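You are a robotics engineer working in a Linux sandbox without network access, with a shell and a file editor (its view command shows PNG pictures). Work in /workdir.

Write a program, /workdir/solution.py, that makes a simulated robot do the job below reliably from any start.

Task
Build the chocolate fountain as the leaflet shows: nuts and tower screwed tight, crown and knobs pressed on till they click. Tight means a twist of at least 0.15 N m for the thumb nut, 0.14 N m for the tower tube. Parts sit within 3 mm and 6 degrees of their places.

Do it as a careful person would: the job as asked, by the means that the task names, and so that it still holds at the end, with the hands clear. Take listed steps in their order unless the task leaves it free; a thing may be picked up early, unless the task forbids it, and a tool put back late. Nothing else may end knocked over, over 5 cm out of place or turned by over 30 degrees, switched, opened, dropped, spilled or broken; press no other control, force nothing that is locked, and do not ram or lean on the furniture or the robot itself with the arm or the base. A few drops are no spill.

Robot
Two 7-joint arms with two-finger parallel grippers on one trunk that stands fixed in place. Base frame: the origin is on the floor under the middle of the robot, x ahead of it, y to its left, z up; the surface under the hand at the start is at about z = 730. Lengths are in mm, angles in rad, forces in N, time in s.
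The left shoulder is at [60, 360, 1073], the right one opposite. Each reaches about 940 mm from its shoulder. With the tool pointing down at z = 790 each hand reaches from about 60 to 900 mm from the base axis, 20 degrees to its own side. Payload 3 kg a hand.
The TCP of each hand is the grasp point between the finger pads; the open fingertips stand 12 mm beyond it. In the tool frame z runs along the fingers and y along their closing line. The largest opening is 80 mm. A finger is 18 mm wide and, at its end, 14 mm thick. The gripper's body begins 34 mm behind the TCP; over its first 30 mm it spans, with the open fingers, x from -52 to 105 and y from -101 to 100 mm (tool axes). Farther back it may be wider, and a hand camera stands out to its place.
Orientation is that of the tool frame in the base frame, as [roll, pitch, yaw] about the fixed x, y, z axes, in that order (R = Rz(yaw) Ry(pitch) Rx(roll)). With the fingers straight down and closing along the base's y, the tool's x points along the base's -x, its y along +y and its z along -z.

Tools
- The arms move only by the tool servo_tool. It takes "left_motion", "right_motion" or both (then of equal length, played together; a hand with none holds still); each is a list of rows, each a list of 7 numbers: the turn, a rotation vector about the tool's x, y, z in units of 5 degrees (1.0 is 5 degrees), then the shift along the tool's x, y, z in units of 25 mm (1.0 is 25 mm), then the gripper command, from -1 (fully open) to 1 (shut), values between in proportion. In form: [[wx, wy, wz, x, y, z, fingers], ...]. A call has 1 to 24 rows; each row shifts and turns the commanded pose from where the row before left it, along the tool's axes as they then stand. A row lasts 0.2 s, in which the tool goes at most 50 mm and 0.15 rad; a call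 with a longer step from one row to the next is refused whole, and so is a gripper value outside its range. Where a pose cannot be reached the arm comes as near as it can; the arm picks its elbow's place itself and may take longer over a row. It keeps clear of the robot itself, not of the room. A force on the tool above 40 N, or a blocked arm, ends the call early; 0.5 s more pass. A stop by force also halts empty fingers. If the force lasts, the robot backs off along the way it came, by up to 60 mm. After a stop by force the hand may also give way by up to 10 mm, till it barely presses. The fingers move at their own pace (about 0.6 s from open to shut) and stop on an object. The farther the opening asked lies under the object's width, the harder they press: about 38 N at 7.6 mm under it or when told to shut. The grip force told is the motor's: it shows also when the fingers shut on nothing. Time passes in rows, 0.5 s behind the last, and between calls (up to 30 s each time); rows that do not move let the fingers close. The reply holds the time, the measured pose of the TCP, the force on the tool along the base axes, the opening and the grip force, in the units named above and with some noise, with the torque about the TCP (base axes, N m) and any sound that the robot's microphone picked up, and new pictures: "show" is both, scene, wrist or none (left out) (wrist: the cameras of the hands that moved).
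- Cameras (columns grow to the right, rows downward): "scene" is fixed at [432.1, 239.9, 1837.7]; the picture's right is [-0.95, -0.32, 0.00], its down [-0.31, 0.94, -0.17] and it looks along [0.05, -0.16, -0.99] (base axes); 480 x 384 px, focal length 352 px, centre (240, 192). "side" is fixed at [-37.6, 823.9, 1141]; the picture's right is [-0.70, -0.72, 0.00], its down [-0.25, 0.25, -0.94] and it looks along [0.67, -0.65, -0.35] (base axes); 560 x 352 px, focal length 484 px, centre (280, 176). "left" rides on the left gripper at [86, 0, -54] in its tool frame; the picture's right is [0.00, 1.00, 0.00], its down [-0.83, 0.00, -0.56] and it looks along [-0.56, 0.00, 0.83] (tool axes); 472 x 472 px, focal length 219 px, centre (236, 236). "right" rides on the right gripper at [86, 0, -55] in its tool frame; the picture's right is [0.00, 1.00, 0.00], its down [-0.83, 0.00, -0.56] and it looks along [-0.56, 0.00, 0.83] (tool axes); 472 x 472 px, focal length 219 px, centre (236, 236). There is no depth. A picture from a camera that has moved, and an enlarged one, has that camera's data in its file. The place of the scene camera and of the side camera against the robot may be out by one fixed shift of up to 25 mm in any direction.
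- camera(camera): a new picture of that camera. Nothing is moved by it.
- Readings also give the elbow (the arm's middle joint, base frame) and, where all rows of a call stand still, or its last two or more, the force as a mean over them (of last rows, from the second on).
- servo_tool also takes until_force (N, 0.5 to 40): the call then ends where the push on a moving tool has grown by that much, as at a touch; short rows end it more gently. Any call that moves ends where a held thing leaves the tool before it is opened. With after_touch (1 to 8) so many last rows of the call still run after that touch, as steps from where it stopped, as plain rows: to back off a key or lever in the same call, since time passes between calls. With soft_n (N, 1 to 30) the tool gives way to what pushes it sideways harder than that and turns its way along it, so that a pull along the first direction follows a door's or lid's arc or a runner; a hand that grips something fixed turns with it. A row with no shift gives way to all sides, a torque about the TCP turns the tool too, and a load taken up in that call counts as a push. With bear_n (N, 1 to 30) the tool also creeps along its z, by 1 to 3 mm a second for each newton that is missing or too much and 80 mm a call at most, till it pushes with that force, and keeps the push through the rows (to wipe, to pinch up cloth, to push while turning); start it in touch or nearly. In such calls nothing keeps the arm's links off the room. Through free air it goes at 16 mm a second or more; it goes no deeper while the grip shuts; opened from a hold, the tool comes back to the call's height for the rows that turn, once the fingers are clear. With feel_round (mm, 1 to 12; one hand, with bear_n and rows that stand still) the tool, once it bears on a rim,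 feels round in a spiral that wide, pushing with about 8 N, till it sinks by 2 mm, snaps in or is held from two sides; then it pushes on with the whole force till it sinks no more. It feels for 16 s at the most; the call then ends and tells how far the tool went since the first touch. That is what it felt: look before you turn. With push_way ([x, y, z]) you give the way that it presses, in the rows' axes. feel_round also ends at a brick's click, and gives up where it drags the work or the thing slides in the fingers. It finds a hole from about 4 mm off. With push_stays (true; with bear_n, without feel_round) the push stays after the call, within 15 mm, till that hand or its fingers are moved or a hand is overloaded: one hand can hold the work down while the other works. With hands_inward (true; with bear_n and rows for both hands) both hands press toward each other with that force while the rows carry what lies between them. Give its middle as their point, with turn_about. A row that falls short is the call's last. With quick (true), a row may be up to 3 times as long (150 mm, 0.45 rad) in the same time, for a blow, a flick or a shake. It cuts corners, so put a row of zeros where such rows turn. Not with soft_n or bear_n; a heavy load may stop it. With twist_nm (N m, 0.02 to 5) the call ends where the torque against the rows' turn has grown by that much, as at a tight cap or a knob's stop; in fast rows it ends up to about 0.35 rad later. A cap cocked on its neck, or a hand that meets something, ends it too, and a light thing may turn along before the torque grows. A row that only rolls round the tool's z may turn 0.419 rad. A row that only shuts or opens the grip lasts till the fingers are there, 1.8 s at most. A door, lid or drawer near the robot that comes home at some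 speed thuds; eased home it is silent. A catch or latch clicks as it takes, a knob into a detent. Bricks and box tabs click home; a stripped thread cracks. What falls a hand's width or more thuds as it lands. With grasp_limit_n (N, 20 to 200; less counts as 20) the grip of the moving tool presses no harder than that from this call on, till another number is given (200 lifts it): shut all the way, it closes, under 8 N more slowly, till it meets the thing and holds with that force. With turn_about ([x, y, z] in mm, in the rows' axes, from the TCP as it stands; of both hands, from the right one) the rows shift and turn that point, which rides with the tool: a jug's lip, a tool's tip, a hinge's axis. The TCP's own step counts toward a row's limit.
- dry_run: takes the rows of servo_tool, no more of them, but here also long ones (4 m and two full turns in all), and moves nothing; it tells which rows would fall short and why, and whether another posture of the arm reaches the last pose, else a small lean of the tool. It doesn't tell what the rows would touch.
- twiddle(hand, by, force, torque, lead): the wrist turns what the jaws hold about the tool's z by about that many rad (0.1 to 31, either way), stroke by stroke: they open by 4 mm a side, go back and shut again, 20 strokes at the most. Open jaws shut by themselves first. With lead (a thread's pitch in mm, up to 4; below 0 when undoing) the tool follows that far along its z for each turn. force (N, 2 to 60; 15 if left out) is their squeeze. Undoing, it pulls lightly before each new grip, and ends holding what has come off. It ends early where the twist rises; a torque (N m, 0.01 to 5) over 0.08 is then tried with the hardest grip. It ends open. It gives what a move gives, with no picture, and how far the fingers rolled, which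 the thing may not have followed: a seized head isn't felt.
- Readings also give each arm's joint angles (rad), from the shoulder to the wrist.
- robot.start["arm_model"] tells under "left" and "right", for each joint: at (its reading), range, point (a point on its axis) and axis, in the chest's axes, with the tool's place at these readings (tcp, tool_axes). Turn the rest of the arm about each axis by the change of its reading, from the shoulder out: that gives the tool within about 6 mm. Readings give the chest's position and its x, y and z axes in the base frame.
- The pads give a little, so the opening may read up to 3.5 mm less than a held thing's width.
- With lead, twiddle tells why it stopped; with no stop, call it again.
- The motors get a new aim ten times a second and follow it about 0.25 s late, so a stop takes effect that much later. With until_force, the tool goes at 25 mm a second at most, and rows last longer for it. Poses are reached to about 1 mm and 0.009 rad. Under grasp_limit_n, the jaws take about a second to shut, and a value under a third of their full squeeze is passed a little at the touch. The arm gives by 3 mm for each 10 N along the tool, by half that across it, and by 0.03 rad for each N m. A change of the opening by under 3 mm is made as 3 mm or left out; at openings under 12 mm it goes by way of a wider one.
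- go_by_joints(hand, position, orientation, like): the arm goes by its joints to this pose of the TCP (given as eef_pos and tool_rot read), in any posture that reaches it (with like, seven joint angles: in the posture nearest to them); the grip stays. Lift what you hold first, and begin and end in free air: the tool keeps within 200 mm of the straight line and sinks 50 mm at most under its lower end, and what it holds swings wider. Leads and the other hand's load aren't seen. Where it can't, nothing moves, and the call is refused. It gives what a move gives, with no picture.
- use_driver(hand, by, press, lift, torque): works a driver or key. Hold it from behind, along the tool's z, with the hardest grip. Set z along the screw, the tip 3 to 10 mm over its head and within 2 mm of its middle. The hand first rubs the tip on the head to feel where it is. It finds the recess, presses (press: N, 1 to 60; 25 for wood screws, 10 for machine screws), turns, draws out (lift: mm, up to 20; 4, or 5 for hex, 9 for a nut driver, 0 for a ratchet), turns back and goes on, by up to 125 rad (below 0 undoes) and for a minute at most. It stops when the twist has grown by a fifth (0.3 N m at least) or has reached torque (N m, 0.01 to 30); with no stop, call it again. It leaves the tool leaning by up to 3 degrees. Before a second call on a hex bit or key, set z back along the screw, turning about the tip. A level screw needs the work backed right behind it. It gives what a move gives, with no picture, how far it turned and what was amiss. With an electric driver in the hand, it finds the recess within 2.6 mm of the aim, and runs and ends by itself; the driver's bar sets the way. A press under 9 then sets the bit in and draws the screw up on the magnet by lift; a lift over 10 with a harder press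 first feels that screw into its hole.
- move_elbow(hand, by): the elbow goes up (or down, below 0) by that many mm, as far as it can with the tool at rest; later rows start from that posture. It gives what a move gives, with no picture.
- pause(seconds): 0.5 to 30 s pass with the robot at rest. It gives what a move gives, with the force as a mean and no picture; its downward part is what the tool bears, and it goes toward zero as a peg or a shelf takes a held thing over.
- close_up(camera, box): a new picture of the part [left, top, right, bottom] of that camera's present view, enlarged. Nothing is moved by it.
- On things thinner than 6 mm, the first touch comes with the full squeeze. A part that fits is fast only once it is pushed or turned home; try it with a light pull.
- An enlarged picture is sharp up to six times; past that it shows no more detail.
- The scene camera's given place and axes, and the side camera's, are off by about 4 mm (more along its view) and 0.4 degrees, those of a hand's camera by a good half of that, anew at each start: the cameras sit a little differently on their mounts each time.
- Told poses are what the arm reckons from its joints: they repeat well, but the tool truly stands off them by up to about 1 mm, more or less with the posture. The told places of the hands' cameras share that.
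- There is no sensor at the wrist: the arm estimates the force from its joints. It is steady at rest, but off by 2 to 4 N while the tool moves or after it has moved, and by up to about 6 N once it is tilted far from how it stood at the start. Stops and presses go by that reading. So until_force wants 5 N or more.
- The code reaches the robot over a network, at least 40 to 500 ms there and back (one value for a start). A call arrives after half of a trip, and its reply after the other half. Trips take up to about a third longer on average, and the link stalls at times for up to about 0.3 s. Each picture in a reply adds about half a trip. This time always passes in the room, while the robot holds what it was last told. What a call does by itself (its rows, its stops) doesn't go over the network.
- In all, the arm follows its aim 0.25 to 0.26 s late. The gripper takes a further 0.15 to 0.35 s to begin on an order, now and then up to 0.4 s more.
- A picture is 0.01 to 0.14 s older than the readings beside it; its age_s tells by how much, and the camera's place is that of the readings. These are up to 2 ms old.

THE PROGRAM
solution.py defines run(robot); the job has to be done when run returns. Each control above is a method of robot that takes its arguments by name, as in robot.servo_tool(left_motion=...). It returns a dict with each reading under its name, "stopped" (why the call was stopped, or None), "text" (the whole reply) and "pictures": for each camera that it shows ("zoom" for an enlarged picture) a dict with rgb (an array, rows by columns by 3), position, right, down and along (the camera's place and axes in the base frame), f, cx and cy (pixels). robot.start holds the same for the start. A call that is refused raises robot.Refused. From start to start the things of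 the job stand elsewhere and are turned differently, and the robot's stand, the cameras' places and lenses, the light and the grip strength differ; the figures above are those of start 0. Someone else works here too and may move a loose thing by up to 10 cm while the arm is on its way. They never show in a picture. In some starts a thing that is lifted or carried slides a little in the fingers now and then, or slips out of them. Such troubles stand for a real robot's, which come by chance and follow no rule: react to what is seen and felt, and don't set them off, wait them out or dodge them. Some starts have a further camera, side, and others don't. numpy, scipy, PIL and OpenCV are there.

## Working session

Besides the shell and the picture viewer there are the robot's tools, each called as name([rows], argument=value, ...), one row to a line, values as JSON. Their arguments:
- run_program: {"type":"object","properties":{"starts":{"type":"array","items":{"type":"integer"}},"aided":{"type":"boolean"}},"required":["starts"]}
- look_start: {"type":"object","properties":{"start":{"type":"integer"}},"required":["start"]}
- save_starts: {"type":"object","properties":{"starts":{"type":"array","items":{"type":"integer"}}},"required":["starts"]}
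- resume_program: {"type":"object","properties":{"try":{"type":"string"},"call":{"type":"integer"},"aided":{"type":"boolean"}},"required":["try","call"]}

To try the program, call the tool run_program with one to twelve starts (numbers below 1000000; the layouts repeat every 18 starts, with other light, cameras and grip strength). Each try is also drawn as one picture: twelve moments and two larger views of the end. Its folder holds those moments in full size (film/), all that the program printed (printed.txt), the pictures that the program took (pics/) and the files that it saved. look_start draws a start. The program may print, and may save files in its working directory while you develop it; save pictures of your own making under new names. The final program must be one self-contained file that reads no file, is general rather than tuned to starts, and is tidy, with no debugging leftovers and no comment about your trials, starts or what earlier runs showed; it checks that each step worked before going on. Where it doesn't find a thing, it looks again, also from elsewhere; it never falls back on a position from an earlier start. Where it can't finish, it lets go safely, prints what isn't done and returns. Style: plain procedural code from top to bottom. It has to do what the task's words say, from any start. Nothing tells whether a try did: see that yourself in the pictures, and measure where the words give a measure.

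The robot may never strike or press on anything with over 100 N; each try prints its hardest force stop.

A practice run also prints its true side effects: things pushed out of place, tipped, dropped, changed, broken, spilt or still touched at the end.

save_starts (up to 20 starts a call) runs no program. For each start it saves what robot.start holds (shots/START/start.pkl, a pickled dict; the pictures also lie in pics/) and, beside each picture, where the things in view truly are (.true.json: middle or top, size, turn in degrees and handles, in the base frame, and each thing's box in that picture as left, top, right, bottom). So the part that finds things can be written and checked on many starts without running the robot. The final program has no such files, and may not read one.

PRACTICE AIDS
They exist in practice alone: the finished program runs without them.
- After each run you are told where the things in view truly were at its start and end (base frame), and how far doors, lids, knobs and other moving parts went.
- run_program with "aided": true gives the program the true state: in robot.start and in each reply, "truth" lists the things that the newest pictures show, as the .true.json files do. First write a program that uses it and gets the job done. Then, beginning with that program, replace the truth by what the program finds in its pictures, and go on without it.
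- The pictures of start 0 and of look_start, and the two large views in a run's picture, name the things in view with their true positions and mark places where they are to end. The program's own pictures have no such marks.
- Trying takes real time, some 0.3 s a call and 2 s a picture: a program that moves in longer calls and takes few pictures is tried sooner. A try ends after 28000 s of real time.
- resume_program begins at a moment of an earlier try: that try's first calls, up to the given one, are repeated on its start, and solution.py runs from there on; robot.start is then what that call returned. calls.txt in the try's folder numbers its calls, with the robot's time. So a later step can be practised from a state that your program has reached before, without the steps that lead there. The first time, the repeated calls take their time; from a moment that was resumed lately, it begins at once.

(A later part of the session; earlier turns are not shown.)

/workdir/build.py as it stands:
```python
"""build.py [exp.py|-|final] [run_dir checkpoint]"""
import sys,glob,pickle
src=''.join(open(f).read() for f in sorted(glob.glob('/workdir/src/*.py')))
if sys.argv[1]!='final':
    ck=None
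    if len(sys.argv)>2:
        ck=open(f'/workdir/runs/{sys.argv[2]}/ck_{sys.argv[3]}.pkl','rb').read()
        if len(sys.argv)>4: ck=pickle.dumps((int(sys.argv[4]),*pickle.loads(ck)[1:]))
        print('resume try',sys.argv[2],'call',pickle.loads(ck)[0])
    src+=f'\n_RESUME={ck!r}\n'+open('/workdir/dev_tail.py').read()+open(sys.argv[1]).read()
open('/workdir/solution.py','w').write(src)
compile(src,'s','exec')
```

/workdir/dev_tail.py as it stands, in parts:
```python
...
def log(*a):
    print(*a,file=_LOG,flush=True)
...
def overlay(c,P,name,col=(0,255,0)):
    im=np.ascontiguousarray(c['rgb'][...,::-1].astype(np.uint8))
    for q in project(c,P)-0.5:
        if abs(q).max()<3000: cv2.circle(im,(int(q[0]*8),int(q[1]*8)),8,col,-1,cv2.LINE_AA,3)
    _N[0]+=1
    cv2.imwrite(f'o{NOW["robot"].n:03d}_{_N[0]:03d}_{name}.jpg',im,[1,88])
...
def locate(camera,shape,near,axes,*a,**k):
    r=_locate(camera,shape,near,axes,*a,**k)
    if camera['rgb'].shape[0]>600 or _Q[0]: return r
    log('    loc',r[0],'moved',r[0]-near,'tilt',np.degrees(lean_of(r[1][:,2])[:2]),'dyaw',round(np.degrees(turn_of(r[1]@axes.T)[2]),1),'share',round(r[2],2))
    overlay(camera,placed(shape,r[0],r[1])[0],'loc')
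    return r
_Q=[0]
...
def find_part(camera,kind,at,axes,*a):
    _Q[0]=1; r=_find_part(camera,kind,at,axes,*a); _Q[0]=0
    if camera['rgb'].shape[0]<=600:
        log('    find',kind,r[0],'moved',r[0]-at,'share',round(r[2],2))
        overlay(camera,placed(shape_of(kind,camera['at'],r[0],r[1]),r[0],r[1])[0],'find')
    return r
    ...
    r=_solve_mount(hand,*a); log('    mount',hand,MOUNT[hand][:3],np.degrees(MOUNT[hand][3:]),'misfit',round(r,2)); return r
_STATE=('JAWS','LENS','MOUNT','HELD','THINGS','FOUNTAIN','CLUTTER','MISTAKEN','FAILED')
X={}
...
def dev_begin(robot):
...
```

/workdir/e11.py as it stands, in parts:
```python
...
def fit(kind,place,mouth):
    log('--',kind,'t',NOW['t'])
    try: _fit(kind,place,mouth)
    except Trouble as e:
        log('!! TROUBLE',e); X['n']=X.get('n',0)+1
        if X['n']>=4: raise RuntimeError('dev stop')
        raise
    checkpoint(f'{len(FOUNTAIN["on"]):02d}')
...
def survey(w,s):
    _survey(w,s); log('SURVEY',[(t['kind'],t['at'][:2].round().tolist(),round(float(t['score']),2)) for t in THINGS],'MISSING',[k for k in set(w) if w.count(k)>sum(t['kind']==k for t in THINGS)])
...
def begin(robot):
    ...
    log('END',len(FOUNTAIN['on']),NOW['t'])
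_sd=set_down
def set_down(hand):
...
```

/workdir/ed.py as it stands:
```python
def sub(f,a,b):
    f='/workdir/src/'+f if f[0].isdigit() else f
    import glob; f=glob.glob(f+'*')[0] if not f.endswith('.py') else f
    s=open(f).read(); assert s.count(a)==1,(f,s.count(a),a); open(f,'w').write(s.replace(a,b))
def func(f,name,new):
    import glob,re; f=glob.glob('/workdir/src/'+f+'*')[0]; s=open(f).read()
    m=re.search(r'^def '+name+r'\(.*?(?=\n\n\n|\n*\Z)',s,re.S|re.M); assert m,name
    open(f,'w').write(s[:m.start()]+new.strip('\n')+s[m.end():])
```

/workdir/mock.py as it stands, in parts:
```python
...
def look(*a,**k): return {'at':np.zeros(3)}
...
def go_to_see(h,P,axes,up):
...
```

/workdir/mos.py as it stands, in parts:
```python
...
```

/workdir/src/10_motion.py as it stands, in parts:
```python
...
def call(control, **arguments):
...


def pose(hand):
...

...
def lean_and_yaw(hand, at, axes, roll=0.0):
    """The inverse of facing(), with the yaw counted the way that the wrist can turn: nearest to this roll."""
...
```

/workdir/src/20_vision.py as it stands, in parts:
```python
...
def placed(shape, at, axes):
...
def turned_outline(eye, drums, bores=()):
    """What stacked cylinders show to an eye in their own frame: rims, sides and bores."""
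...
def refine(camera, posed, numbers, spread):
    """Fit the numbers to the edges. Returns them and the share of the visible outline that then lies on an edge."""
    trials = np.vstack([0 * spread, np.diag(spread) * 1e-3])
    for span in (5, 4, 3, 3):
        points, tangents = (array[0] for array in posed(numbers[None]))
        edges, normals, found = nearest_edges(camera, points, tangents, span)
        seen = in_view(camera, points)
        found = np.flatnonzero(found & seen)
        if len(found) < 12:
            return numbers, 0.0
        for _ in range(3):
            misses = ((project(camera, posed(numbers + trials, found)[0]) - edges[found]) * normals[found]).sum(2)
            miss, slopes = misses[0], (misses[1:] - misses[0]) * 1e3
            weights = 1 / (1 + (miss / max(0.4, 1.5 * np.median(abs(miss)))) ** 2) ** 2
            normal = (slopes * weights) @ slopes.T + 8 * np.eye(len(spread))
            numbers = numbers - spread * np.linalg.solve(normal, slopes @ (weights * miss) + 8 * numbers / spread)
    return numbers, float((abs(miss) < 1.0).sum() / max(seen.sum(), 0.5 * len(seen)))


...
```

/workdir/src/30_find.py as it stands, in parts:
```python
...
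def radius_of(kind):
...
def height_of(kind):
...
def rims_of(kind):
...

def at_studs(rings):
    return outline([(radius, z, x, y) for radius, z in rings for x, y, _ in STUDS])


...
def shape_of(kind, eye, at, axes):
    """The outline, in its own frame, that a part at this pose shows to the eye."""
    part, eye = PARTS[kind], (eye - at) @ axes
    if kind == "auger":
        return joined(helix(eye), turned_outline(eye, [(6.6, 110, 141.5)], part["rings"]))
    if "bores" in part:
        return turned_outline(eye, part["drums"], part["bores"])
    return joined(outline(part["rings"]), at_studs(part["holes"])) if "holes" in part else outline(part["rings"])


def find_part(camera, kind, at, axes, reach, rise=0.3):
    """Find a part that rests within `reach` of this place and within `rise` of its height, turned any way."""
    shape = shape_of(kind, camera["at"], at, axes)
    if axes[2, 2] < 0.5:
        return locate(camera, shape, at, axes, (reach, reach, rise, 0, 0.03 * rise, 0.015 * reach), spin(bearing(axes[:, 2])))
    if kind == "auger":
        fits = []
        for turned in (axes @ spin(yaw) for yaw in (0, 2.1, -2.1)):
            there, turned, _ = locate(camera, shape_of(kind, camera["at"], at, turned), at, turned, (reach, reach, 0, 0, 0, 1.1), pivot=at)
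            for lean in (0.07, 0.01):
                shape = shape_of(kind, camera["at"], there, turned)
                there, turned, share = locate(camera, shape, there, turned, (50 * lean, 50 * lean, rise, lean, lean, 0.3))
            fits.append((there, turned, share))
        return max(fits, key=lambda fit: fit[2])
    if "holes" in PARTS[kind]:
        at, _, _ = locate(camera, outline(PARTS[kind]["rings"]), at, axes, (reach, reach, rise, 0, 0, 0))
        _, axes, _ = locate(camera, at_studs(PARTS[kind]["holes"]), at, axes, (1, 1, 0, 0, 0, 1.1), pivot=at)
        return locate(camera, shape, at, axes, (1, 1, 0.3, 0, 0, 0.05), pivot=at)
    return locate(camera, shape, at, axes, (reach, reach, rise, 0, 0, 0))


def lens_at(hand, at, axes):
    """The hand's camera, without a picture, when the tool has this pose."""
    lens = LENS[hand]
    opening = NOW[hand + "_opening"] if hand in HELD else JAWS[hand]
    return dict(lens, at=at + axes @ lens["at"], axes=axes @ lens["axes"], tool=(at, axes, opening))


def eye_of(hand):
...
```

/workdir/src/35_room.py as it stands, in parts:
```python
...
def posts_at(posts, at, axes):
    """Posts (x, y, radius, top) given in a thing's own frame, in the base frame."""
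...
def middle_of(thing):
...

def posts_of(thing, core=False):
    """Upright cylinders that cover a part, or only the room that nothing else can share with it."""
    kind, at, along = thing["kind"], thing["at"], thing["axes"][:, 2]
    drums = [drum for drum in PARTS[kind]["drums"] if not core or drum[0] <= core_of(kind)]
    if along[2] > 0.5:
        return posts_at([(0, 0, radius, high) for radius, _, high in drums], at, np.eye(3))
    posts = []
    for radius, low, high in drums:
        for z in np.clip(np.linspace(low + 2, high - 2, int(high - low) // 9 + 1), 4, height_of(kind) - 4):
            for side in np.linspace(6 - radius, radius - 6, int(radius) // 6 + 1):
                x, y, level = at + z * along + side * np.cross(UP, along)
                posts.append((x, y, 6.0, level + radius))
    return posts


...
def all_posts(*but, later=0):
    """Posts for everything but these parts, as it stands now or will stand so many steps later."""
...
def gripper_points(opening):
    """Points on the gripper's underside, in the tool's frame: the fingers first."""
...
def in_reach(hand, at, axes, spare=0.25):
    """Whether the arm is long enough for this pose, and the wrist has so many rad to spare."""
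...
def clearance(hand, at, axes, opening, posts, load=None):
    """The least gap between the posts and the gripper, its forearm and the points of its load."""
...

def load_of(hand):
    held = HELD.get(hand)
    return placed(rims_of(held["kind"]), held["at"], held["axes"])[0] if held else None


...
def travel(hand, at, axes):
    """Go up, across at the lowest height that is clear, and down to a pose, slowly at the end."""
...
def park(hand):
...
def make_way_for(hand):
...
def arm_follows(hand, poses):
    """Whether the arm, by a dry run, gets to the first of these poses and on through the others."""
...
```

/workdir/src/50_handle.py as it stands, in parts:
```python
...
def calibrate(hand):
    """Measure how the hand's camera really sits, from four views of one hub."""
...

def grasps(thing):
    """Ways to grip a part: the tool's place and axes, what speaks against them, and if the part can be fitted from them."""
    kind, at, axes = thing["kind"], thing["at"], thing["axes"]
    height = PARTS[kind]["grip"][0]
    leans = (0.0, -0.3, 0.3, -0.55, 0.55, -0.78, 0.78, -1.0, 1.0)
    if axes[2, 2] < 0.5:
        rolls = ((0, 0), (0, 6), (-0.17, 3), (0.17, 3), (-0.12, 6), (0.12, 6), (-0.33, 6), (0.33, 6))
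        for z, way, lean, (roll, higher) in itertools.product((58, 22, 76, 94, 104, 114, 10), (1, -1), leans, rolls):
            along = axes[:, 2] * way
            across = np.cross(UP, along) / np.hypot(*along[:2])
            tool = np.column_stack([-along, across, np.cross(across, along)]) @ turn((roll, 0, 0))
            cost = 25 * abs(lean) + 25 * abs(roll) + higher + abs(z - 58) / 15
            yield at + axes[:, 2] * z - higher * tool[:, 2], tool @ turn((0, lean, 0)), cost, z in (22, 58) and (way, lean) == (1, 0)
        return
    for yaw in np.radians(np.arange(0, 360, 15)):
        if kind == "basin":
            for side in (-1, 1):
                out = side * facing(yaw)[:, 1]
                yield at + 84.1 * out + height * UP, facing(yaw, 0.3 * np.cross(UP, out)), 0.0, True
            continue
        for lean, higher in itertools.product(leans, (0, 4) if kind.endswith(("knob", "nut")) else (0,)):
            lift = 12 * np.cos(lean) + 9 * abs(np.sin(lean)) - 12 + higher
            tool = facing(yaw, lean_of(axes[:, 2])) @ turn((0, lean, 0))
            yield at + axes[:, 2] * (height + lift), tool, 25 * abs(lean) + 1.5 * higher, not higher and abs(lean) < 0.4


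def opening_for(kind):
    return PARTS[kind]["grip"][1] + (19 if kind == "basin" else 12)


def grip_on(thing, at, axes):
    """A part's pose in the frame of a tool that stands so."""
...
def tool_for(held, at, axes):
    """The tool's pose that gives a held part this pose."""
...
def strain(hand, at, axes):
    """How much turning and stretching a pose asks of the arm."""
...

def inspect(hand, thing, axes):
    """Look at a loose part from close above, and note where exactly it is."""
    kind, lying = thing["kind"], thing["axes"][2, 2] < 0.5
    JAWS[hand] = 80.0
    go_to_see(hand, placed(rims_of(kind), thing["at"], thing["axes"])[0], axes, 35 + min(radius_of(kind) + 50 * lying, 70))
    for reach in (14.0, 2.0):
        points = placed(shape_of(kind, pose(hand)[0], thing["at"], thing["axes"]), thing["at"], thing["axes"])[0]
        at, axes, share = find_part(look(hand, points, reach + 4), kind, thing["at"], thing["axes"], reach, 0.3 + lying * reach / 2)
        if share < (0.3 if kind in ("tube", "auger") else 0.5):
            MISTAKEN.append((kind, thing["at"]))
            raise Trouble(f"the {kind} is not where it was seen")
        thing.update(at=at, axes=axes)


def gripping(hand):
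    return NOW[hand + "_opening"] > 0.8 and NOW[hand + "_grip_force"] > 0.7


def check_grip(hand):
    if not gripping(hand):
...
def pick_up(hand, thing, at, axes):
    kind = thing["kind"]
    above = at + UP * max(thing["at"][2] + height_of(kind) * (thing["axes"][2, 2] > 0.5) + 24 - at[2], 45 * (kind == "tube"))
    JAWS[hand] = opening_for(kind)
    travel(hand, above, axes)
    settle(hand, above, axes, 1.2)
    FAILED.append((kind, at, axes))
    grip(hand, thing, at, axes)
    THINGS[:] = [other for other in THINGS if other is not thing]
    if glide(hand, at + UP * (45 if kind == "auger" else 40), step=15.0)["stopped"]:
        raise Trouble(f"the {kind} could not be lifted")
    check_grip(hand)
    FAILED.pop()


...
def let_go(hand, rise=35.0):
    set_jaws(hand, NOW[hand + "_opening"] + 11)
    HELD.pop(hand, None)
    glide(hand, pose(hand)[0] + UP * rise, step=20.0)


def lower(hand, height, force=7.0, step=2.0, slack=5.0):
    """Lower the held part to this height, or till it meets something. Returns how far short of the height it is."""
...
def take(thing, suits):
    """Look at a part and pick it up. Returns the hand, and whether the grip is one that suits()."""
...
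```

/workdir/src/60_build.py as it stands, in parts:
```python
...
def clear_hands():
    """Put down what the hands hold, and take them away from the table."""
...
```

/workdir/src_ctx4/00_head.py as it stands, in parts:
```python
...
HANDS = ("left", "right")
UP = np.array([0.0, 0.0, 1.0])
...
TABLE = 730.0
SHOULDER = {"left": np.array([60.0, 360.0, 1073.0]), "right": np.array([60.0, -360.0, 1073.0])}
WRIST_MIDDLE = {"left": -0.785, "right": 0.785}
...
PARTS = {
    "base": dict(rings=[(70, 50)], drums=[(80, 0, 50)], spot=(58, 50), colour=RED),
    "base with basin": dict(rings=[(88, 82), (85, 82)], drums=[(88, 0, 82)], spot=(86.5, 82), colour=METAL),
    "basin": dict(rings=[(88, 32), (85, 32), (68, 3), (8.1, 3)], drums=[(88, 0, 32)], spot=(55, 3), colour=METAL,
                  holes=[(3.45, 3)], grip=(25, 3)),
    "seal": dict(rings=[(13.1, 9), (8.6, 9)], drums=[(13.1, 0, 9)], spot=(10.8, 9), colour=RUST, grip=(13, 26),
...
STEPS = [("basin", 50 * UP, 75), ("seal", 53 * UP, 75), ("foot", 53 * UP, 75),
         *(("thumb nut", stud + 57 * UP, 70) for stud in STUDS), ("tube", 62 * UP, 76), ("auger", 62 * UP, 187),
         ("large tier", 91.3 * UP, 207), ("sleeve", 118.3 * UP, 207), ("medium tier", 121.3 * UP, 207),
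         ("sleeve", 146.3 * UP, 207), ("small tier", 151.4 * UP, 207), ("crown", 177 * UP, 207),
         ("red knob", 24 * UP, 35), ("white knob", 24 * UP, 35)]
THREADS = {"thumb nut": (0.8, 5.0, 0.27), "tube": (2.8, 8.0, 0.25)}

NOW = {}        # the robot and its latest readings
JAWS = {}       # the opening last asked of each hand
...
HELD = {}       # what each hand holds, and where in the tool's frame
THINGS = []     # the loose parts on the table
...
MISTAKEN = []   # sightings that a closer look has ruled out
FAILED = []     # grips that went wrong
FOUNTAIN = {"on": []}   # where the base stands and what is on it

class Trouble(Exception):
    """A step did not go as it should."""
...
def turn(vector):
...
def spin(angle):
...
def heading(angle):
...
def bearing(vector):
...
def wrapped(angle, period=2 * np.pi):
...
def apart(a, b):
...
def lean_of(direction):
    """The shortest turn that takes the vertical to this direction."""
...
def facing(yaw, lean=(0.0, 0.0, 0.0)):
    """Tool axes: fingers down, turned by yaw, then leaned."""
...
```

```bash
cd /workdir; cat > p2.py <<'EOF'
from ed import *
sub('00','''THREADS = {''','''# Tilts at which a part that has fallen may come to rest.
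RESTS = {"thumb nut": (1.285, np.pi / 2, np.pi), "tube": (1.62,), "auger": (np.pi / 2,), "crown": (1.42, np.pi),
         "red knob": (np.pi / 2, np.pi), "white knob": (np.pi / 2, np.pi), "seal": (np.pi / 2,), "sleeve": (np.pi / 2,)}
THREADS = {''')
sub('00','''FOUNTAIN = {''','''FALLEN = set()  # kinds of parts of which one has been dropped
FOUNTAIN = {''')
sub('30','''def at_studs(rings):''','''def is_upright(axes):
    return axes[2, 2] > 0.7


def is_lying(axes):
    return abs(axes[2, 2]) <= 0.7


def resting(kind, axes, spot):
    """A part that is turned so and rests on the level of a spot, with its middle over that."""
    low = (rims_of(kind)[0] @ axes.T)[:, 2].min()
    return {"kind": kind, "at": spot - axes[:, 2] * (1, 1, 0) * height_of(kind) / 2 - low * UP, "axes": axes}


def at_studs(rings):''')
sub('30','''    if "bores" in part:
        return turned_outline(eye, part["drums"], part["bores"])''','''    if "bores" in part or not is_upright(axes):
        return turned_outline(eye, part["drums"], part.get("bores", ()))''')
sub('30','''    if axes[2, 2] < 0.5:
        return locate(camera, shape, at, axes, (reach, reach, rise, 0, 0.03 * rise, 0.015 * reach), spin(bearing(axes[:, 2])))''',
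'''    if is_lying(axes):
        swivel = min(1.8 * reach / height_of(kind), 0.35)
        return locate(camera, shape, at, axes, (reach, reach, rise, 0, 0.03 * rise, swivel), spin(bearing(axes[:, 2])))''')
sub('30','''def lens_at(''','''def find_fallen(camera, kind, spot, reach):
    """Find a part that rests within `reach` of this spot in any of the ways that it can."""
    fits = []
    for tilt in (0.0, *RESTS.get(kind, ())):
        for way in np.radians(np.arange(0, 360, 30)) if 0 < tilt < 3 else [0.0]:
            guess = resting(kind, spin(way) @ turn((0, tilt, 0)), spot)
            fits.append(find_part(camera, kind, guess["at"], guess["axes"], reach))
    fits.sort(key=lambda fit: -fit[2])
    return max((find_part(camera, kind, at, axes, 2.0) for at, axes, _ in fits[:6]), key=lambda fit: fit[2])


def lens_at(''')
sub('35','''    if along[2] > 0.5:
        return posts_at([(0, 0, radius, high) for radius, _, high in drums], at, np.eye(3))''','''    if not is_lying(thing["axes"]):
        return [(*middle_of(thing)[:2], radius, at[2] + max(low * along[2], high * along[2])) for radius, low, high in drums]''')
func('50','grasps','''
def grasps(thing):
    """Ways to grip a part: the tool's place and axes, what speaks against them, and if the part can be fitted from them."""
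    kind, at, axes = thing["kind"], thing["at"], thing["axes"]
    height = PARTS[kind]["grip"][0]
    yaws, leans = np.radians(np.arange(0, 360, 15)), (0.0, -0.3, 0.3, -0.55, 0.55, -0.78, 0.78, -1.0, 1.0)
    if kind == "basin":
        for yaw, side in itertools.product(yaws, (-1, 1)):
            out = side * facing(yaw)[:, 1]
            yield at + 84.1 * out + height * UP, facing(yaw, 0.3 * np.cross(UP, out)), 0.0, True
    elif is_upright(axes):
        for yaw, lean, higher in itertools.product(yaws, leans, (0, 4) if kind.endswith(("knob", "nut")) else (0,)):
            lift = tip_depth(lean) - 12 + higher
            tool = facing(yaw, lean_of(axes[:, 2])) @ turn((0, lean, 0))
            yield at + axes[:, 2] * (height + lift), tool, 25 * abs(lean) + 1.5 * higher, not higher and abs(lean) < 0.4
    elif kind in LONG:
        rolls = ((0, 0), (0, 6), (-0.17, 3), (0.17, 3), (-0.12, 6), (0.12, 6), (-0.33, 6), (0.33, 6))
        for z, way, lean, (roll, higher) in itertools.product((58, 22, 76, 94, 104, 114, 10), (1, -1), leans, rolls):
            along = axes[:, 2] * way
            across = np.cross(UP, along) / np.hypot(*along[:2])
            tool = np.column_stack([-along, across, np.cross(across, along)]) @ turn((roll, 0, 0))
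            cost = 25 * abs(lean) + 25 * abs(roll) + higher + abs(z - 58) / 15
            yield at + axes[:, 2] * z - higher * tool[:, 2], tool @ turn((0, lean, 0)), cost, z in (22, 58) and (way, lean) == (1, 0)
    else:
        head, floor = at + axes[:, 2] * (height_of(kind) - 5), rims_at(thing)[:, 2].min()
        ways = bearing(axes[:, 2]) + np.array([0, np.pi]) if is_lying(axes) else yaws
        for yaw, lean in itertools.product(ways, (0.9, 0.78, 0.0, 0.3, -0.3, 0.55)):
            rights = lean > 0.7 and heading(yaw) @ axes[:, 2] > -0.5
            there = np.append(head[:2], max(head[2], floor + tip_depth(lean) + 1.5))
            yield there, facing(yaw) @ turn((0, lean, 0)), 20 - 20 * lean if rights else 40 + 25 * abs(lean), False
''')
sub('50','''def grasps(thing):''','''def tip_depth(lean):
    """How far under the TCP the fingertips reach when the tool leans so about their closing line."""
    return 12 * np.cos(lean) + 9 * abs(np.sin(lean))


def grasps(thing):''')
sub('00','''THREADS = {''','''LONG = ("tube", "auger")
THREADS = {''')
sub('35','''def posts_of(''','''def rims_at(thing):
    return placed(rims_of(thing["kind"]), thing["at"], thing["axes"])[0]


def posts_of(''')
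func('35','load_of','''
def load_of(hand):
    return rims_at(HELD[hand]) if hand in HELD else None
''')
func('50','inspect','''
def inspect(hand, thing, axes):
    """Look at a loose part from close above, and note where exactly it is and how it rests."""
    kind, lying = thing["kind"], is_lying(thing["axes"])
    JAWS[hand] = 80.0
    if not is_upright(thing["axes"]) and kind not in LONG:
        axes = facing(lean_and_yaw(hand, thing["at"], axes)[1])
    go_to_see(hand, rims_at(thing), axes, 35 + min(radius_of(kind) + 50 * (lying and kind in LONG), 70))
    for reach in (14.0, 2.0):
        camera = look(hand, placed(shape_of(kind, eye_of(hand), thing["at"], thing["axes"]), thing["at"], thing["axes"])[0], reach + 4)
        if kind in FALLEN and kind not in LONG and reach > 2:
            at, axes, share = find_fallen(camera, kind, np.append(middle_of(thing)[:2], TABLE), reach)
        else:
            at, axes, share = find_part(camera, kind, thing["at"], thing["axes"], reach, 0.3 + (lying and kind in LONG) * reach / 2)
        if share < (0.3 if kind in LONG else 0.5):
            MISTAKEN.append((kind, thing["at"]))
            raise Trouble(f"the {kind} is not where it was seen")
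        thing.update(at=at, axes=axes)
''')
sub('50','''    above = at + UP * max(thing["at"][2] + height_of(kind) * (thing["axes"][2, 2] > 0.5) + 24 - at[2], 45 * (kind == "tube"))
''','''    above = np.append(at[:2], rims_at(thing)[:, 2].max() + 24)
''')
func('50','set_down','''
def best_rest(held):
    """The turn in which to put a held part down: as near to upright as its grip allows."""
    kind, axis = held["kind"], held["axes"][:, 2]
    slant = np.arctan2(-axis[0], -axis[2])
    rests = [side * tilt for tilt in (0.0, *RESTS.get(kind, ())) for side in (1, -1)]
    amiss = [abs(wrapped(rest - slant) - np.clip(wrapped(rest - slant), -0.58, 1.02)) for rest in rests]
    slack = 0.1 if kind in ("thumb nut", *LONG) else 0.35
    rest = min(zip(rests, amiss), key=lambda entry: (max(entry[1], slack), abs(entry[0])))[0]
    lean = np.clip(wrapped(rest - slant), -0.58, 1.02)
    axes = facing(0) @ turn((0, lean, 0)) @ held["axes"]
    return turn((0, slant + lean, 0)) @ turn(-lean_of(turn((0, -slant - lean, 0)) @ axes[:, 2])) @ turn((0, -slant - lean, 0)) @ axes


def set_down(hand):
    """Put the held part on a free place on the table where both hands can get at it."""
    held, posts, options = HELD[hand], np.vstack([all_posts(), all_posts(later=len(STEPS))]), []
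    kind, level = held["kind"], best_rest(held)
    for x, y in itertools.product(range(420, 760, 20), range(-260, 420, 20)):
        spot = np.array([x, y, TABLE])
        room = (np.hypot(posts[:, 0] - x, posts[:, 1] - y) - posts[:, 2]).min() - max(radius_of(kind), height_of(kind) / 2)
        far = max(apart(spot, SHOULDER[each]) for each in HANDS)
        options.append((min(room, 45) - max(far - 740, 0) / 2 - apart(spot, pose(hand)[0]) / 60, spot))
    for _, spot in sorted(options, key=lambda option: -option[0])[:60]:
        things = [resting(kind, spin(yaw) @ level, spot) for yaw in np.radians(np.arange(0, 360, 15))]
        for thing in sorted(things, key=lambda thing: strain(hand, *tool_for(held, thing["at"], thing["axes"]))):
            at, axes = tool_for(held, thing["at"], thing["axes"])
            short = max(TABLE + 1.5 - (gripper_points(NOW[hand + "_opening"])[0] @ axes.T + at)[:, 2].min(), 0)
            if not in_reach(hand, at, axes) or clearance(hand, at + (short + 5) * UP, axes, opening_for(kind), posts, load_of(hand)) < 6:
                continue
            retaken = is_upright(level) or any(
                (fits if kind in LONG else cost < 20) and in_reach(each, there, turned)
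                and clearance(each, there + 5 * UP, turned, opening_for(kind), posts) > 6
                for there, turned, cost, fits in grasps(thing) for each in HANDS)
            if retaken and arm_follows(hand, [(at + 40 * UP, axes), (at, axes)]):
                travel(hand, at + (short + 10) * UP, axes)
                check_grip(hand)
                lower(hand, thing["at"][2] + (short or -3))
                let_go(hand, 45.0)
                THINGS.append(dict(thing, score=1.0))
                return THINGS[-1]
    raise Trouble(f"there is no free place for the {kind}")
''')
sub('50','''    for _ in range(3):
        hand, direct = take(thing, suits)''','''    for _ in range(6):
        hand, direct = take(thing, suits)''')
sub('60','''                HELD.pop(hand, None)
                park(hand)''','''                elif hand in HELD:
                    FALLEN.add(HELD.pop(hand)["kind"])
                park(hand)''')
sub('/workdir/dev_tail.py',"'MISTAKEN','FAILED')","'MISTAKEN','FAILED','FALLEN')")
EOF
python3 p2.py
cat > e13.py <<'EOF'
# tip parts over (twice), photograph, then right them with the real pipeline
_br=best_rest; _gr=grasps
_ff=find_fallen
def find_fallen(c,kind,spot,reach):
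    global find_part
    keep=find_part; find_part=_find_part; _Q[0]=1
    r=_ff(c,kind,spot,reach); find_part=keep; _Q[0]=0
    log('    fallen',kind,r[0],'tilt',round(np.degrees(np.arccos(r[1][2,2]))),'share',round(r[2],2)); overlay(c,placed(shape_of(kind,c['at'],r[0],r[1]),r[0],r[1])[0],'fallen')
    return r
def truth_of(kind):
    tr=call('camera',camera='scene')['truth']; tr=tr['things'] if isinstance(tr,dict) else tr
    return [(t['centre'],t.get('tilt')) for t in tr if {'red knob':'heat'}.get(kind,kind.split()[-1]) in t['name']]
def tip(thing):
    global best_rest,grasps
    def flip(t): return dict(t,at=t['at']+t['axes'][:,2]*height_of(t['kind']),axes=t['axes']@turn((np.pi,0,0)))
    def gr(t):
        if t['axes'][2,2]<-.7: yield from _gr(t); return
        for a,b,c,d in _gr(flip(t)): yield np.append((t['at']+t['axes'][:,2]*(height_of(t['kind'])-7))[:2],max(a[2],(t['at']+t['axes'][:,2]*(height_of(t['kind'])-7))[2])),b,c,d
    def br(h):
        axis=h['axes'][:,2]; return facing(0)@turn((0,-.58,0))@h['axes']
    grasps=gr; best_rest=br
    try: return set_down(take(thing,lambda *a:False)[0])
    finally: grasps=_gr; best_rest=_br
def run(robot):
    dev_begin(robot); NOW['sounds']=''; begin(NOW['robot'])
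    survey([k for k,_,_ in STEPS],np.zeros(3))
    for h in HANDS:
        try: calibrate(h)
        except Trouble as e: log('!!',e)
    for kind in ('thumb nut','red knob','crown','white knob'):
        try:
            log('--',kind); FALLEN.add(kind)
            thing=max([t for t in THINGS if t['kind']==kind],key=best_room)
            for i in range(2 if kind!='white knob' else 1):
                thing=tip(thing); log('   TRUTH',truth_of(kind))
                h=min(HANDS,key=lambda h:apart(SHOULDER[h],thing['at'])); make_way_for(h); JAWS[h]=80
                for y in (-1.2,1.2):
                    go_to_see(h,rims_at(thing),facing(lean_and_yaw(h,*pose(h))[1]*0+bearing(thing['at']-SHOULDER[h])+WRIST_MIDDLE[h]+y),50); look(h,rims_at(thing),18)
            for i in range(4):
                hand,direct=take(thing,lambda *a:True)
                thing=set_down(hand); log('   TRUTH',truth_of(kind),direct)
                if direct: break
        except Trouble as e:
            log('!! TROUBLE',e); clear_hands()
EOF
sed -n '/^_sd=set_down/,$p' e11.py >> e13.py; python3 build.py e13.py
```

```text
(no output)
```

run_program(starts=[74,70], aided=true)

```text
start 74: the program ran to its end; ended at 650 s after 396 calls; force stops 0; side effects: none; picture: runs/033_start74/film.png
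truly, at the start (base frame, mm): fountain base middle [615.0, 40.0, 767.0], turned -100.0 degrees; fountain basin middle [496.0, 259.0, 746.0], turned -90.0 degrees; shaft seal middle [440.0, -63.0, 734.0], turned -67.0 degrees; tower foot middle [688.0, 240.0, 741.0], turned 68.0 degrees; auger middle [640.0, -191.0, 814.0], turned -77.0 degrees; large tier middle [746.0, 422.0, 743.0], turned 102.0 degrees; spacer sleeve middle [461.0, 399.0, 737.0], turned 167.0 degrees; medium tier middle [530.0, -321.0, 742.0], turned -35.0 degrees; spacer sleeve middle [388.0, 442.0, 737.0], turned -84.0 degrees; small tier middle [511.0, -147.0, 741.0], turned -69.0 degrees; thumb nut middle [452.0, 2.0, 745.0], turned 120.0 degrees; thumb nut middle [457.0, 61.0, 745.0], turned -161.0 degrees; thumb nut middle [389.0, -192.0, 745.0], turned 171.0 degrees; tower tube middle [847.0, -170.0, 750.0], turned -1.0 degrees; crown middle [777.0, -257.0, 745.0], turned 114.0 degrees; heat knob middle [407.0, -317.0, 739.0], turned 49.0 degrees
truly, at the end (base frame, mm): fountain base middle [615.0, 40.0, 767.0], turned -100.0 degrees; fountain basin middle [496.0, 259.0, 746.0], turned -90.0 degrees; shaft seal middle [440.0, -63.0, 734.0], turned -67.0 degrees; tower foot middle [688.0, 240.0, 741.0], turned 68.0 degrees; auger middle [640.0, -191.0, 814.0], turned -77.0 degrees; large tier middle [746.0, 422.0, 743.0], turned 102.0 degrees; spacer sleeve middle [461.0, 399.0, 737.0], turned 167.0 degrees; medium tier middle [530.0, -321.0, 742.0], turned -35.0 degrees; spacer sleeve middle [388.0, 442.0, 737.0], turned -84.0 degrees; small tier middle [511.0, -147.0, 741.0], turned -69.0 degrees; thumb nut middle [452.0, 2.0, 745.0], turned 120.0 degrees; thumb nut middle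 [457.0, 61.0, 745.0], turned -161.0 degrees; thumb nut middle [421.0, -200.0, 745.0], turned 155.0 degrees; tower tube middle [847.0, -170.0, 750.0], turned -1.0 degrees; crown middle [441.0, -260.0, 745.0], turned -117.0 degrees; heat knob middle [420.0, 121.0, 739.0], turned 3.0 degrees

start 70: the program ran to its end; ended at 303 s after 162 calls; force stops 0; side effects: fountain crown on the floor; fountain flow on the floor; picture: runs/033_start70/film.png
truly, at the start (base frame, mm): fountain base middle [682.0, -5.0, 767.0], turned -84.0 degrees; fountain basin middle [596.0, 209.0, 746.0], turned -90.0 degrees; shaft seal middle [848.0, -115.0, 734.0], turned 25.0 degrees; tower foot middle [764.0, 155.0, 741.0], turned 87.0 degrees; auger middle [713.0, -234.0, 813.0], turned -114.0 degrees; large tier middle [810.0, 303.0, 743.0], turned -94.0 degrees; spacer sleeve middle [514.0, 384.0, 737.0], turned 106.0 degrees; medium tier middle [943.0, -349.0, 742.0], turned -3.0 degrees; spacer sleeve middle [683.0, 370.0, 737.0], turned 71.0 degrees; small tier middle [694.0, -339.0, 741.0], turned -178.0 degrees; thumb nut middle [479.0, 89.0, 745.0], turned 22.0 degrees; thumb nut middle [560.0, -231.0, 745.0], turned -102.0 degrees; thumb nut middle [508.0, -237.0, 745.0], turned 179.0 degrees; tower tube middle [659.0, -181.0, 754.0], turned -132.0 degrees; crown middle [516.0, -361.0, 745.0], turned 80.0 degrees; heat knob middle [547.0, -134.0, 739.0], turned 37.0 degrees
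truly, at the end (base frame, mm): fountain base middle [682.0, -5.0, 767.0], turned -84.0 degrees; fountain basin middle [596.0, 209.0, 746.0], turned -90.0 degrees; shaft seal middle [848.0, -115.0, 734.0], turned 25.0 degrees; tower foot middle [764.0, 155.0, 741.0], turned 87.0 degrees; auger middle [713.0, -234.0, 813.0], turned -114.0 degrees; large tier middle [810.0, 303.0, 743.0], turned -94.0 degrees; spacer sleeve middle [514.0, 384.0, 737.0], turned 106.0 degrees; medium tier middle [943.0, -349.0, 742.0], turned -3.0 degrees; spacer sleeve middle [683.0, 370.0, 737.0], turned 71.0 degrees; small tier middle [694.0, -339.0, 741.0], turned -178.0 degrees; thumb nut middle [480.0, 79.0, 741.0], turned 27.0 degrees; thumb nut middle [560.0, -231.0, 745.0], turned -102.0 degrees; thumb nut middle [508.0, -237.0, 745.0], turned 179.0 degrees; tower tube middle [659.0, -181.0, 754.0], turned -132.0 degrees; crown middle [330.0, -576.0, 15.0], turned -109.0 degrees; heat knob middle [520.0, -141.0, 739.0], turned 79.0 degrees
```

```bash
cd /workdir; for s in 74 70; do grep -E '^(--|!!)|fallen|TRUTH|pick |put at|stopped|reach,|fall short' runs/033_start$s/log.txt | grep -v until_force=7 | sed -E 's/ M\[[^]]*\]//; s/ +/ /g; s/\.0//g' | cut -c1-130; done
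```

```text
-- thumb nut
 fallen thumb nut [ 388.63 -191.31 729.99] tilt 0 share 0.7
 pick thumb nut right [ 388.6 -191.31 751.99] lean 0.78 room 18.8
-- (set down thumb nut )
 put at [ 432.28 -192.89 738.64]
 TRUTH [([452, 2, 745], 0), ([457, 61, 745], 0), ([419, -203, 742], 90)]
 fallen thumb nut [ 430.85 -194.38 742.38] tilt 90 share 0.6
 pick thumb nut right [ 412.46 -206.53 746.37] lean 0.78 room 9.7
-- (set down thumb nut )
 put at [ 422.67 -198.43 760.97]
 TRUTH [([452, 2, 745], 0), ([457, 61, 745], 0), ([412, -204, 745], 180)]
 fallen thumb nut [ 412.15 -203.57 7592] tilt 180 share 0.7
 pick thumb nut right [ 412.17 -203.57 746.4 ] lean 0.78 room 13.2
-- (set down thumb nut )
 put at [ 420. -200. 759.]
 TRUTH [([452, 2, 745], 0), ([457, 61, 745], 0), ([421, -201, 745], 180)] False
 fallen thumb nut [ 420.87 -200.55 7591] tilt 180 share 0.81
 pick thumb nut right [ 420.92 -200.6 746.39] lean 0.78 room 13.2
-- (set down thumb nut )
 put at [ 420. -200. 759.]
 TRUTH [([452, 2, 745], 0), ([457, 61, 745], 0), ([421, -200, 745], 180)] False
 fallen thumb nut [ 420.9 -199.61 7592] tilt 180 share 0.72
 pick thumb nut right [ 420.85 -199.66 746.4 ] lean 0.78 room 13.2
-- (set down thumb nut )
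 put at [ 420. -200. 759.]
 TRUTH [([452, 2, 745], 0), ([457, 61, 745], 0), ([421, -200, 745], 180)] False
 fallen thumb nut [ 420.34 -200.15 7592] tilt 180 share 0.75
 pick thumb nut right [ 420.31 -200.22 746.4 ] lean 0.78 room 13.2
-- (set down thumb nut )
 put at [ 420. -200. 759.]
 TRUTH [([452, 2, 745], 0), ([457, 61, 745], 0), ([421, -201, 745], 180)] False
-- red knob
 fallen red knob [ 406.56 -316.45 7471] tilt 180 share 0.79
 pick red knob right [ 406.53 -316.46 746.39] lean 0.78 room 13.2
-- (set down red knob )
 put at [414.14 114.11 745.68]
 TRUTH [([422, 116, 742], 90)]
 fallen red knob [428.86 121.12 742.26] tilt 90 share 0.76
 pick red knob left [421.65 114.3 743.48] lean 0 room 12.9
-- (set down red knob )
 put at [413.11 121.85 740.29]
 TRUTH [([426, 121, 742], 90)]
 fallen red knob [434.16 117.77 742.27] tilt 90 share 0.72
 pick red knob left [423.15 122.5 743.5 ] lean 0 room 18.5
-- (set down red knob )
 put at [428.21 117.8 742.27]
 TRUTH [([420, 119, 742], 90)] False
 fallen red knob [411.26 121.82 742.28] tilt 90 share 0.73
 pick red knob right [422.84 118.54 743.52] lean 0 room 18.5
-- (set down red knob )
 put at [427.36 124.25 742.27]
 TRUTH [([420, 120, 742], 90)] False
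 fallen red knob [427.79 123.65 742.27] tilt 90 share 0.85
 pick red knob left [417.44 117.66 746.35] lean 0.78 room 10
-- (set down red knob )
 put at [419.55 121.69 732.53]
 TRUTH [([421, 120, 739], 0)] False
 fallen red knob [421.18 119.24 730. ] tilt 0 share 0.82
 pick red knob left [421.19 119.23 7481] lean 0 room 23.2
-- (set down red knob )
 put at [420. 120. 730.]
 TRUTH [([420, 121, 739], 0)] True
-- crown
 fallen crown [ 777.38 -256.76 7301] tilt 0 share 0.8
 pick crown right [ 777.35 -256.73 7531] lean 0.78 room 16.8
-- (set down crown )
 put at [ 454.15 -256.16 751.3 ]
 TRUTH [([437, -253, 754], 81)]
 fallen crown [ 450.73 -249.34 752.7 ] tilt 81 share 0.53
 pick crown right [ 428.67 -254.62 7565] lean 0.9 room -1.3
-- (set down crown )
 put at [ 442.5 -257.44 765.26]
 TRUTH [([439, -260, 745], 180)]
 fallen crown [ 439.21 -259.2 759.99] tilt 180 share 0.64
 pick crown right [ 439.29 -259.26 746.35] lean 0.78 room 8.2
-- (set down crown )
 put at [ 440. -260. 760.]
 TRUTH [([441, -259, 745], 180)] False
 fallen crown [ 4412 -258.25 759.99] tilt 180 share 0.63
 pick crown right [ 4411 -258.28 746.35] lean 0.78 room 7.4
-- (set down crown )
 put at [ 440. -260. 760.]
 TRUTH [([441, -260, 745], 180)] False
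 fallen crown [ 440.95 -259.63 759.99] tilt 180 share 0.64
 pick crown right [ 440.98 -259.65 746.34] lean 0.78 room 7.3
-- (set down crown )
 put at [ 440. -260. 760.]
 TRUTH [([441, -260, 745], 180)] False
 fallen crown [ 441.25 -259.3 759.99] tilt 180 share 0.64
 pick crown right [ 441.2 -259.29 746.35] lean 0.78 room 7.1
-- (set down crown )
 put at [ 440. -260. 760.]
 TRUTH [([441, -260, 745], 180)] False
-- white knob
 fallen white knob [ 395.74 -3686 7302] tilt 0 share 0.93
 pick white knob right [ 395.65 -3688 746.39] lean 0.78 room 13.2
-- (set down white knob )
 put at [ 425.87 -134.11 7425]
 TRUTH [([420, 121, 739], 0)]
 fallen white knob [ 415. -145.93 742.28] tilt 90 share 0.59
 pick white knob left [ 422.96 -1375 746.33] lean 0.78 room 2.8
-- (set down white knob )
 put at [538.41 -60.92 732.65]
 TRUTH [([420, 121, 739], 0)] False
 fallen white knob [539.64 -58.95 7304] tilt 0 share 0.64
 pick white knob right [539.75 -58.98 7488] lean 0 room 18
-- (set down white knob )
 put at [520. -60. 730.]
 TRUTH [([420, 121, 739], 0)] True
-- thumb nut
 fallen thumb nut [479.66 88.48 729.99] tilt 0 share 0.67
 pick thumb nut left [479.76 88.48 751.99] lean 0.78 room 16.6
-- (set down thumb nut )
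 put at [4873 67.71 738.53]
 TRUTH [([480, 79, 741], 74), ([560, -231, 745], 0), ([508, -237, 745], 0)]
 fallen thumb nut [4882 66.94 737.11] tilt 74 share 0.77
 pick thumb nut left [477.35 85.13 743.31] lean 0.78 room 9.6
!! TROUBLE the left hand has met something
-- red knob
 fallen red knob [ 545.71 -133.63 7301] tilt 0 share 0.86
 pick red knob right [ 545.72 -133.62 746.38] lean 0.78 room 13.2
-- (set down red knob )
 put at [ 514.16 -1349 742.12]
 TRUTH [([523, -144, 742], 90)]
 fallen red knob [ 516.81 -136.86 742.28] tilt 90 share 0.53
 pick red knob right [ 523.35 -144.38 7463] lean 0.9 room 4.4
-- (set down red knob )
 put at [ 519.42 -139.46 7487]
 TRUTH [([525, -144, 739], 180)]
 fallen red knob [ 524.24 -143.91 7306] tilt 0 share 0.54
 pick red knob right [ 524.27 -143.79 748.1 ] lean 0 room 14.2
-- (set down red knob )
 put at [ 520. -140. 730.]
 TRUTH [([520, -141, 739], 180)] True
-- crown
 fallen crown [ 515.38 -359.98 730. ] tilt 0 share 0.79
 pick crown right [ 515.37 -359.98 752.99] lean 0.78 room 15.8
-- (set down crown )
 put at [ 423.86 -245.85 751.66]
 TRUTH [([330, -576, 15], 180)]
 fallen crown [ 419.24 -266.23 752.71] tilt 81 share 0.4
!! TROUBLE the crown is not where it was seen
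-- white knob
 fallen white knob [ 585.1 -319.11 7302] tilt 0 share 0.96
 pick white knob right [ 585.13 -319.16 746.4 ] lean 0.78 room 13.2
-- (set down white knob )
 put at [ 437.86 -151.97 742.12]
 TRUTH [([520, -141, 739], 180)]
 fallen white knob [ 427.85 -149.82 742.27] tilt 90 share 0.49
!! TROUBLE the white knob is not where it was seen
```

```bash
cd /workdir; ls runs/033_start7[04]/*fallen* | sed 's/runs.033_start//; s/_fallen.jpg//' | tr '\n' ' '; python3 - <<'EOF'
import re
for s in (74,70):
    L=open(f'/workdir/runs/033_start{s}/log.txt').read().split('\n')
    for i,l in enumerate(L):
        if 'TRUTH' in l and not l.endswith(('True','False')):
            print(s,[re.match(r'#(\d+)',x).group(1) for x in L[i+1:i+6] if x.startswith('#')],l[-30:])
EOF
```

```text
70/o035_009 70/o054_011 70/o065_013 70/o084_015 70/o103_017 70/o118_019 70/o137_021 70/o141_022 70/o161_024 74/o034_009 74/o054_011 74/o073_013 74/o088_015 74/o104_017 74/o119_019 74/o135_021 74/o157_023 74/o178_025 74/o197_027 74/o213_029 74/o230_031 74/o246_033 74/o266_035 74/o285_037 74/o301_039 74/o316_041 74/o331_043 74/o346_045 74/o367_047 74/o384_049 74 ['48', '50', '52', '53']  ([419.0, -203.0, 742.0], 90)]
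74 ['67', '69', '71', '72'] ([412.0, -204.0, 745.0], 180)]
74 ['150', '151', '153', '155', '156']  [([422.0, 116.0, 742.0], 90)]
74 ['170', '171', '172', '174', '176']  [([426.0, 121.0, 742.0], 90)]
74 ['260', '262', '264', '265'] [([437.0, -253.0, 754.0], 81)]
74 ['279', '281', '283', '284'] ([439.0, -260.0, 745.0], 180)]
74 ['360', '362', '364', '365', '366'] H [([420.0, 121.0, 739.0], 0)]
70 ['48', '50', '52', '53'] , ([508.0, -237.0, 745.0], 0)]
70 ['78', '80', '82', '83'] [([523.0, -144.0, 742.0], 90)]
70 ['97', '99', '101', '102'] ([525.0, -144.0, 739.0], 180)]
70 ['131', '133', '135', '136'] [([330.0, -576.0, 15.0], 180)]
70 ['155', '157', '159', '160'] ([520.0, -141.0, 739.0], 180)]
```

```bash
cd /workdir/runs; python3 ../mos.py ../v/a.png 4 330 033_start74/o157* 033_start74/o246* 033_start70/o103* 033_start70/o084* 033_start74/o178* 033_start74/o197* 033_start74/o230* 033_start74/o367* 033_start74/o054* 033_start74/o088* 033_start74/o285* 033_start74/o301*
```

```text
(no output)
```

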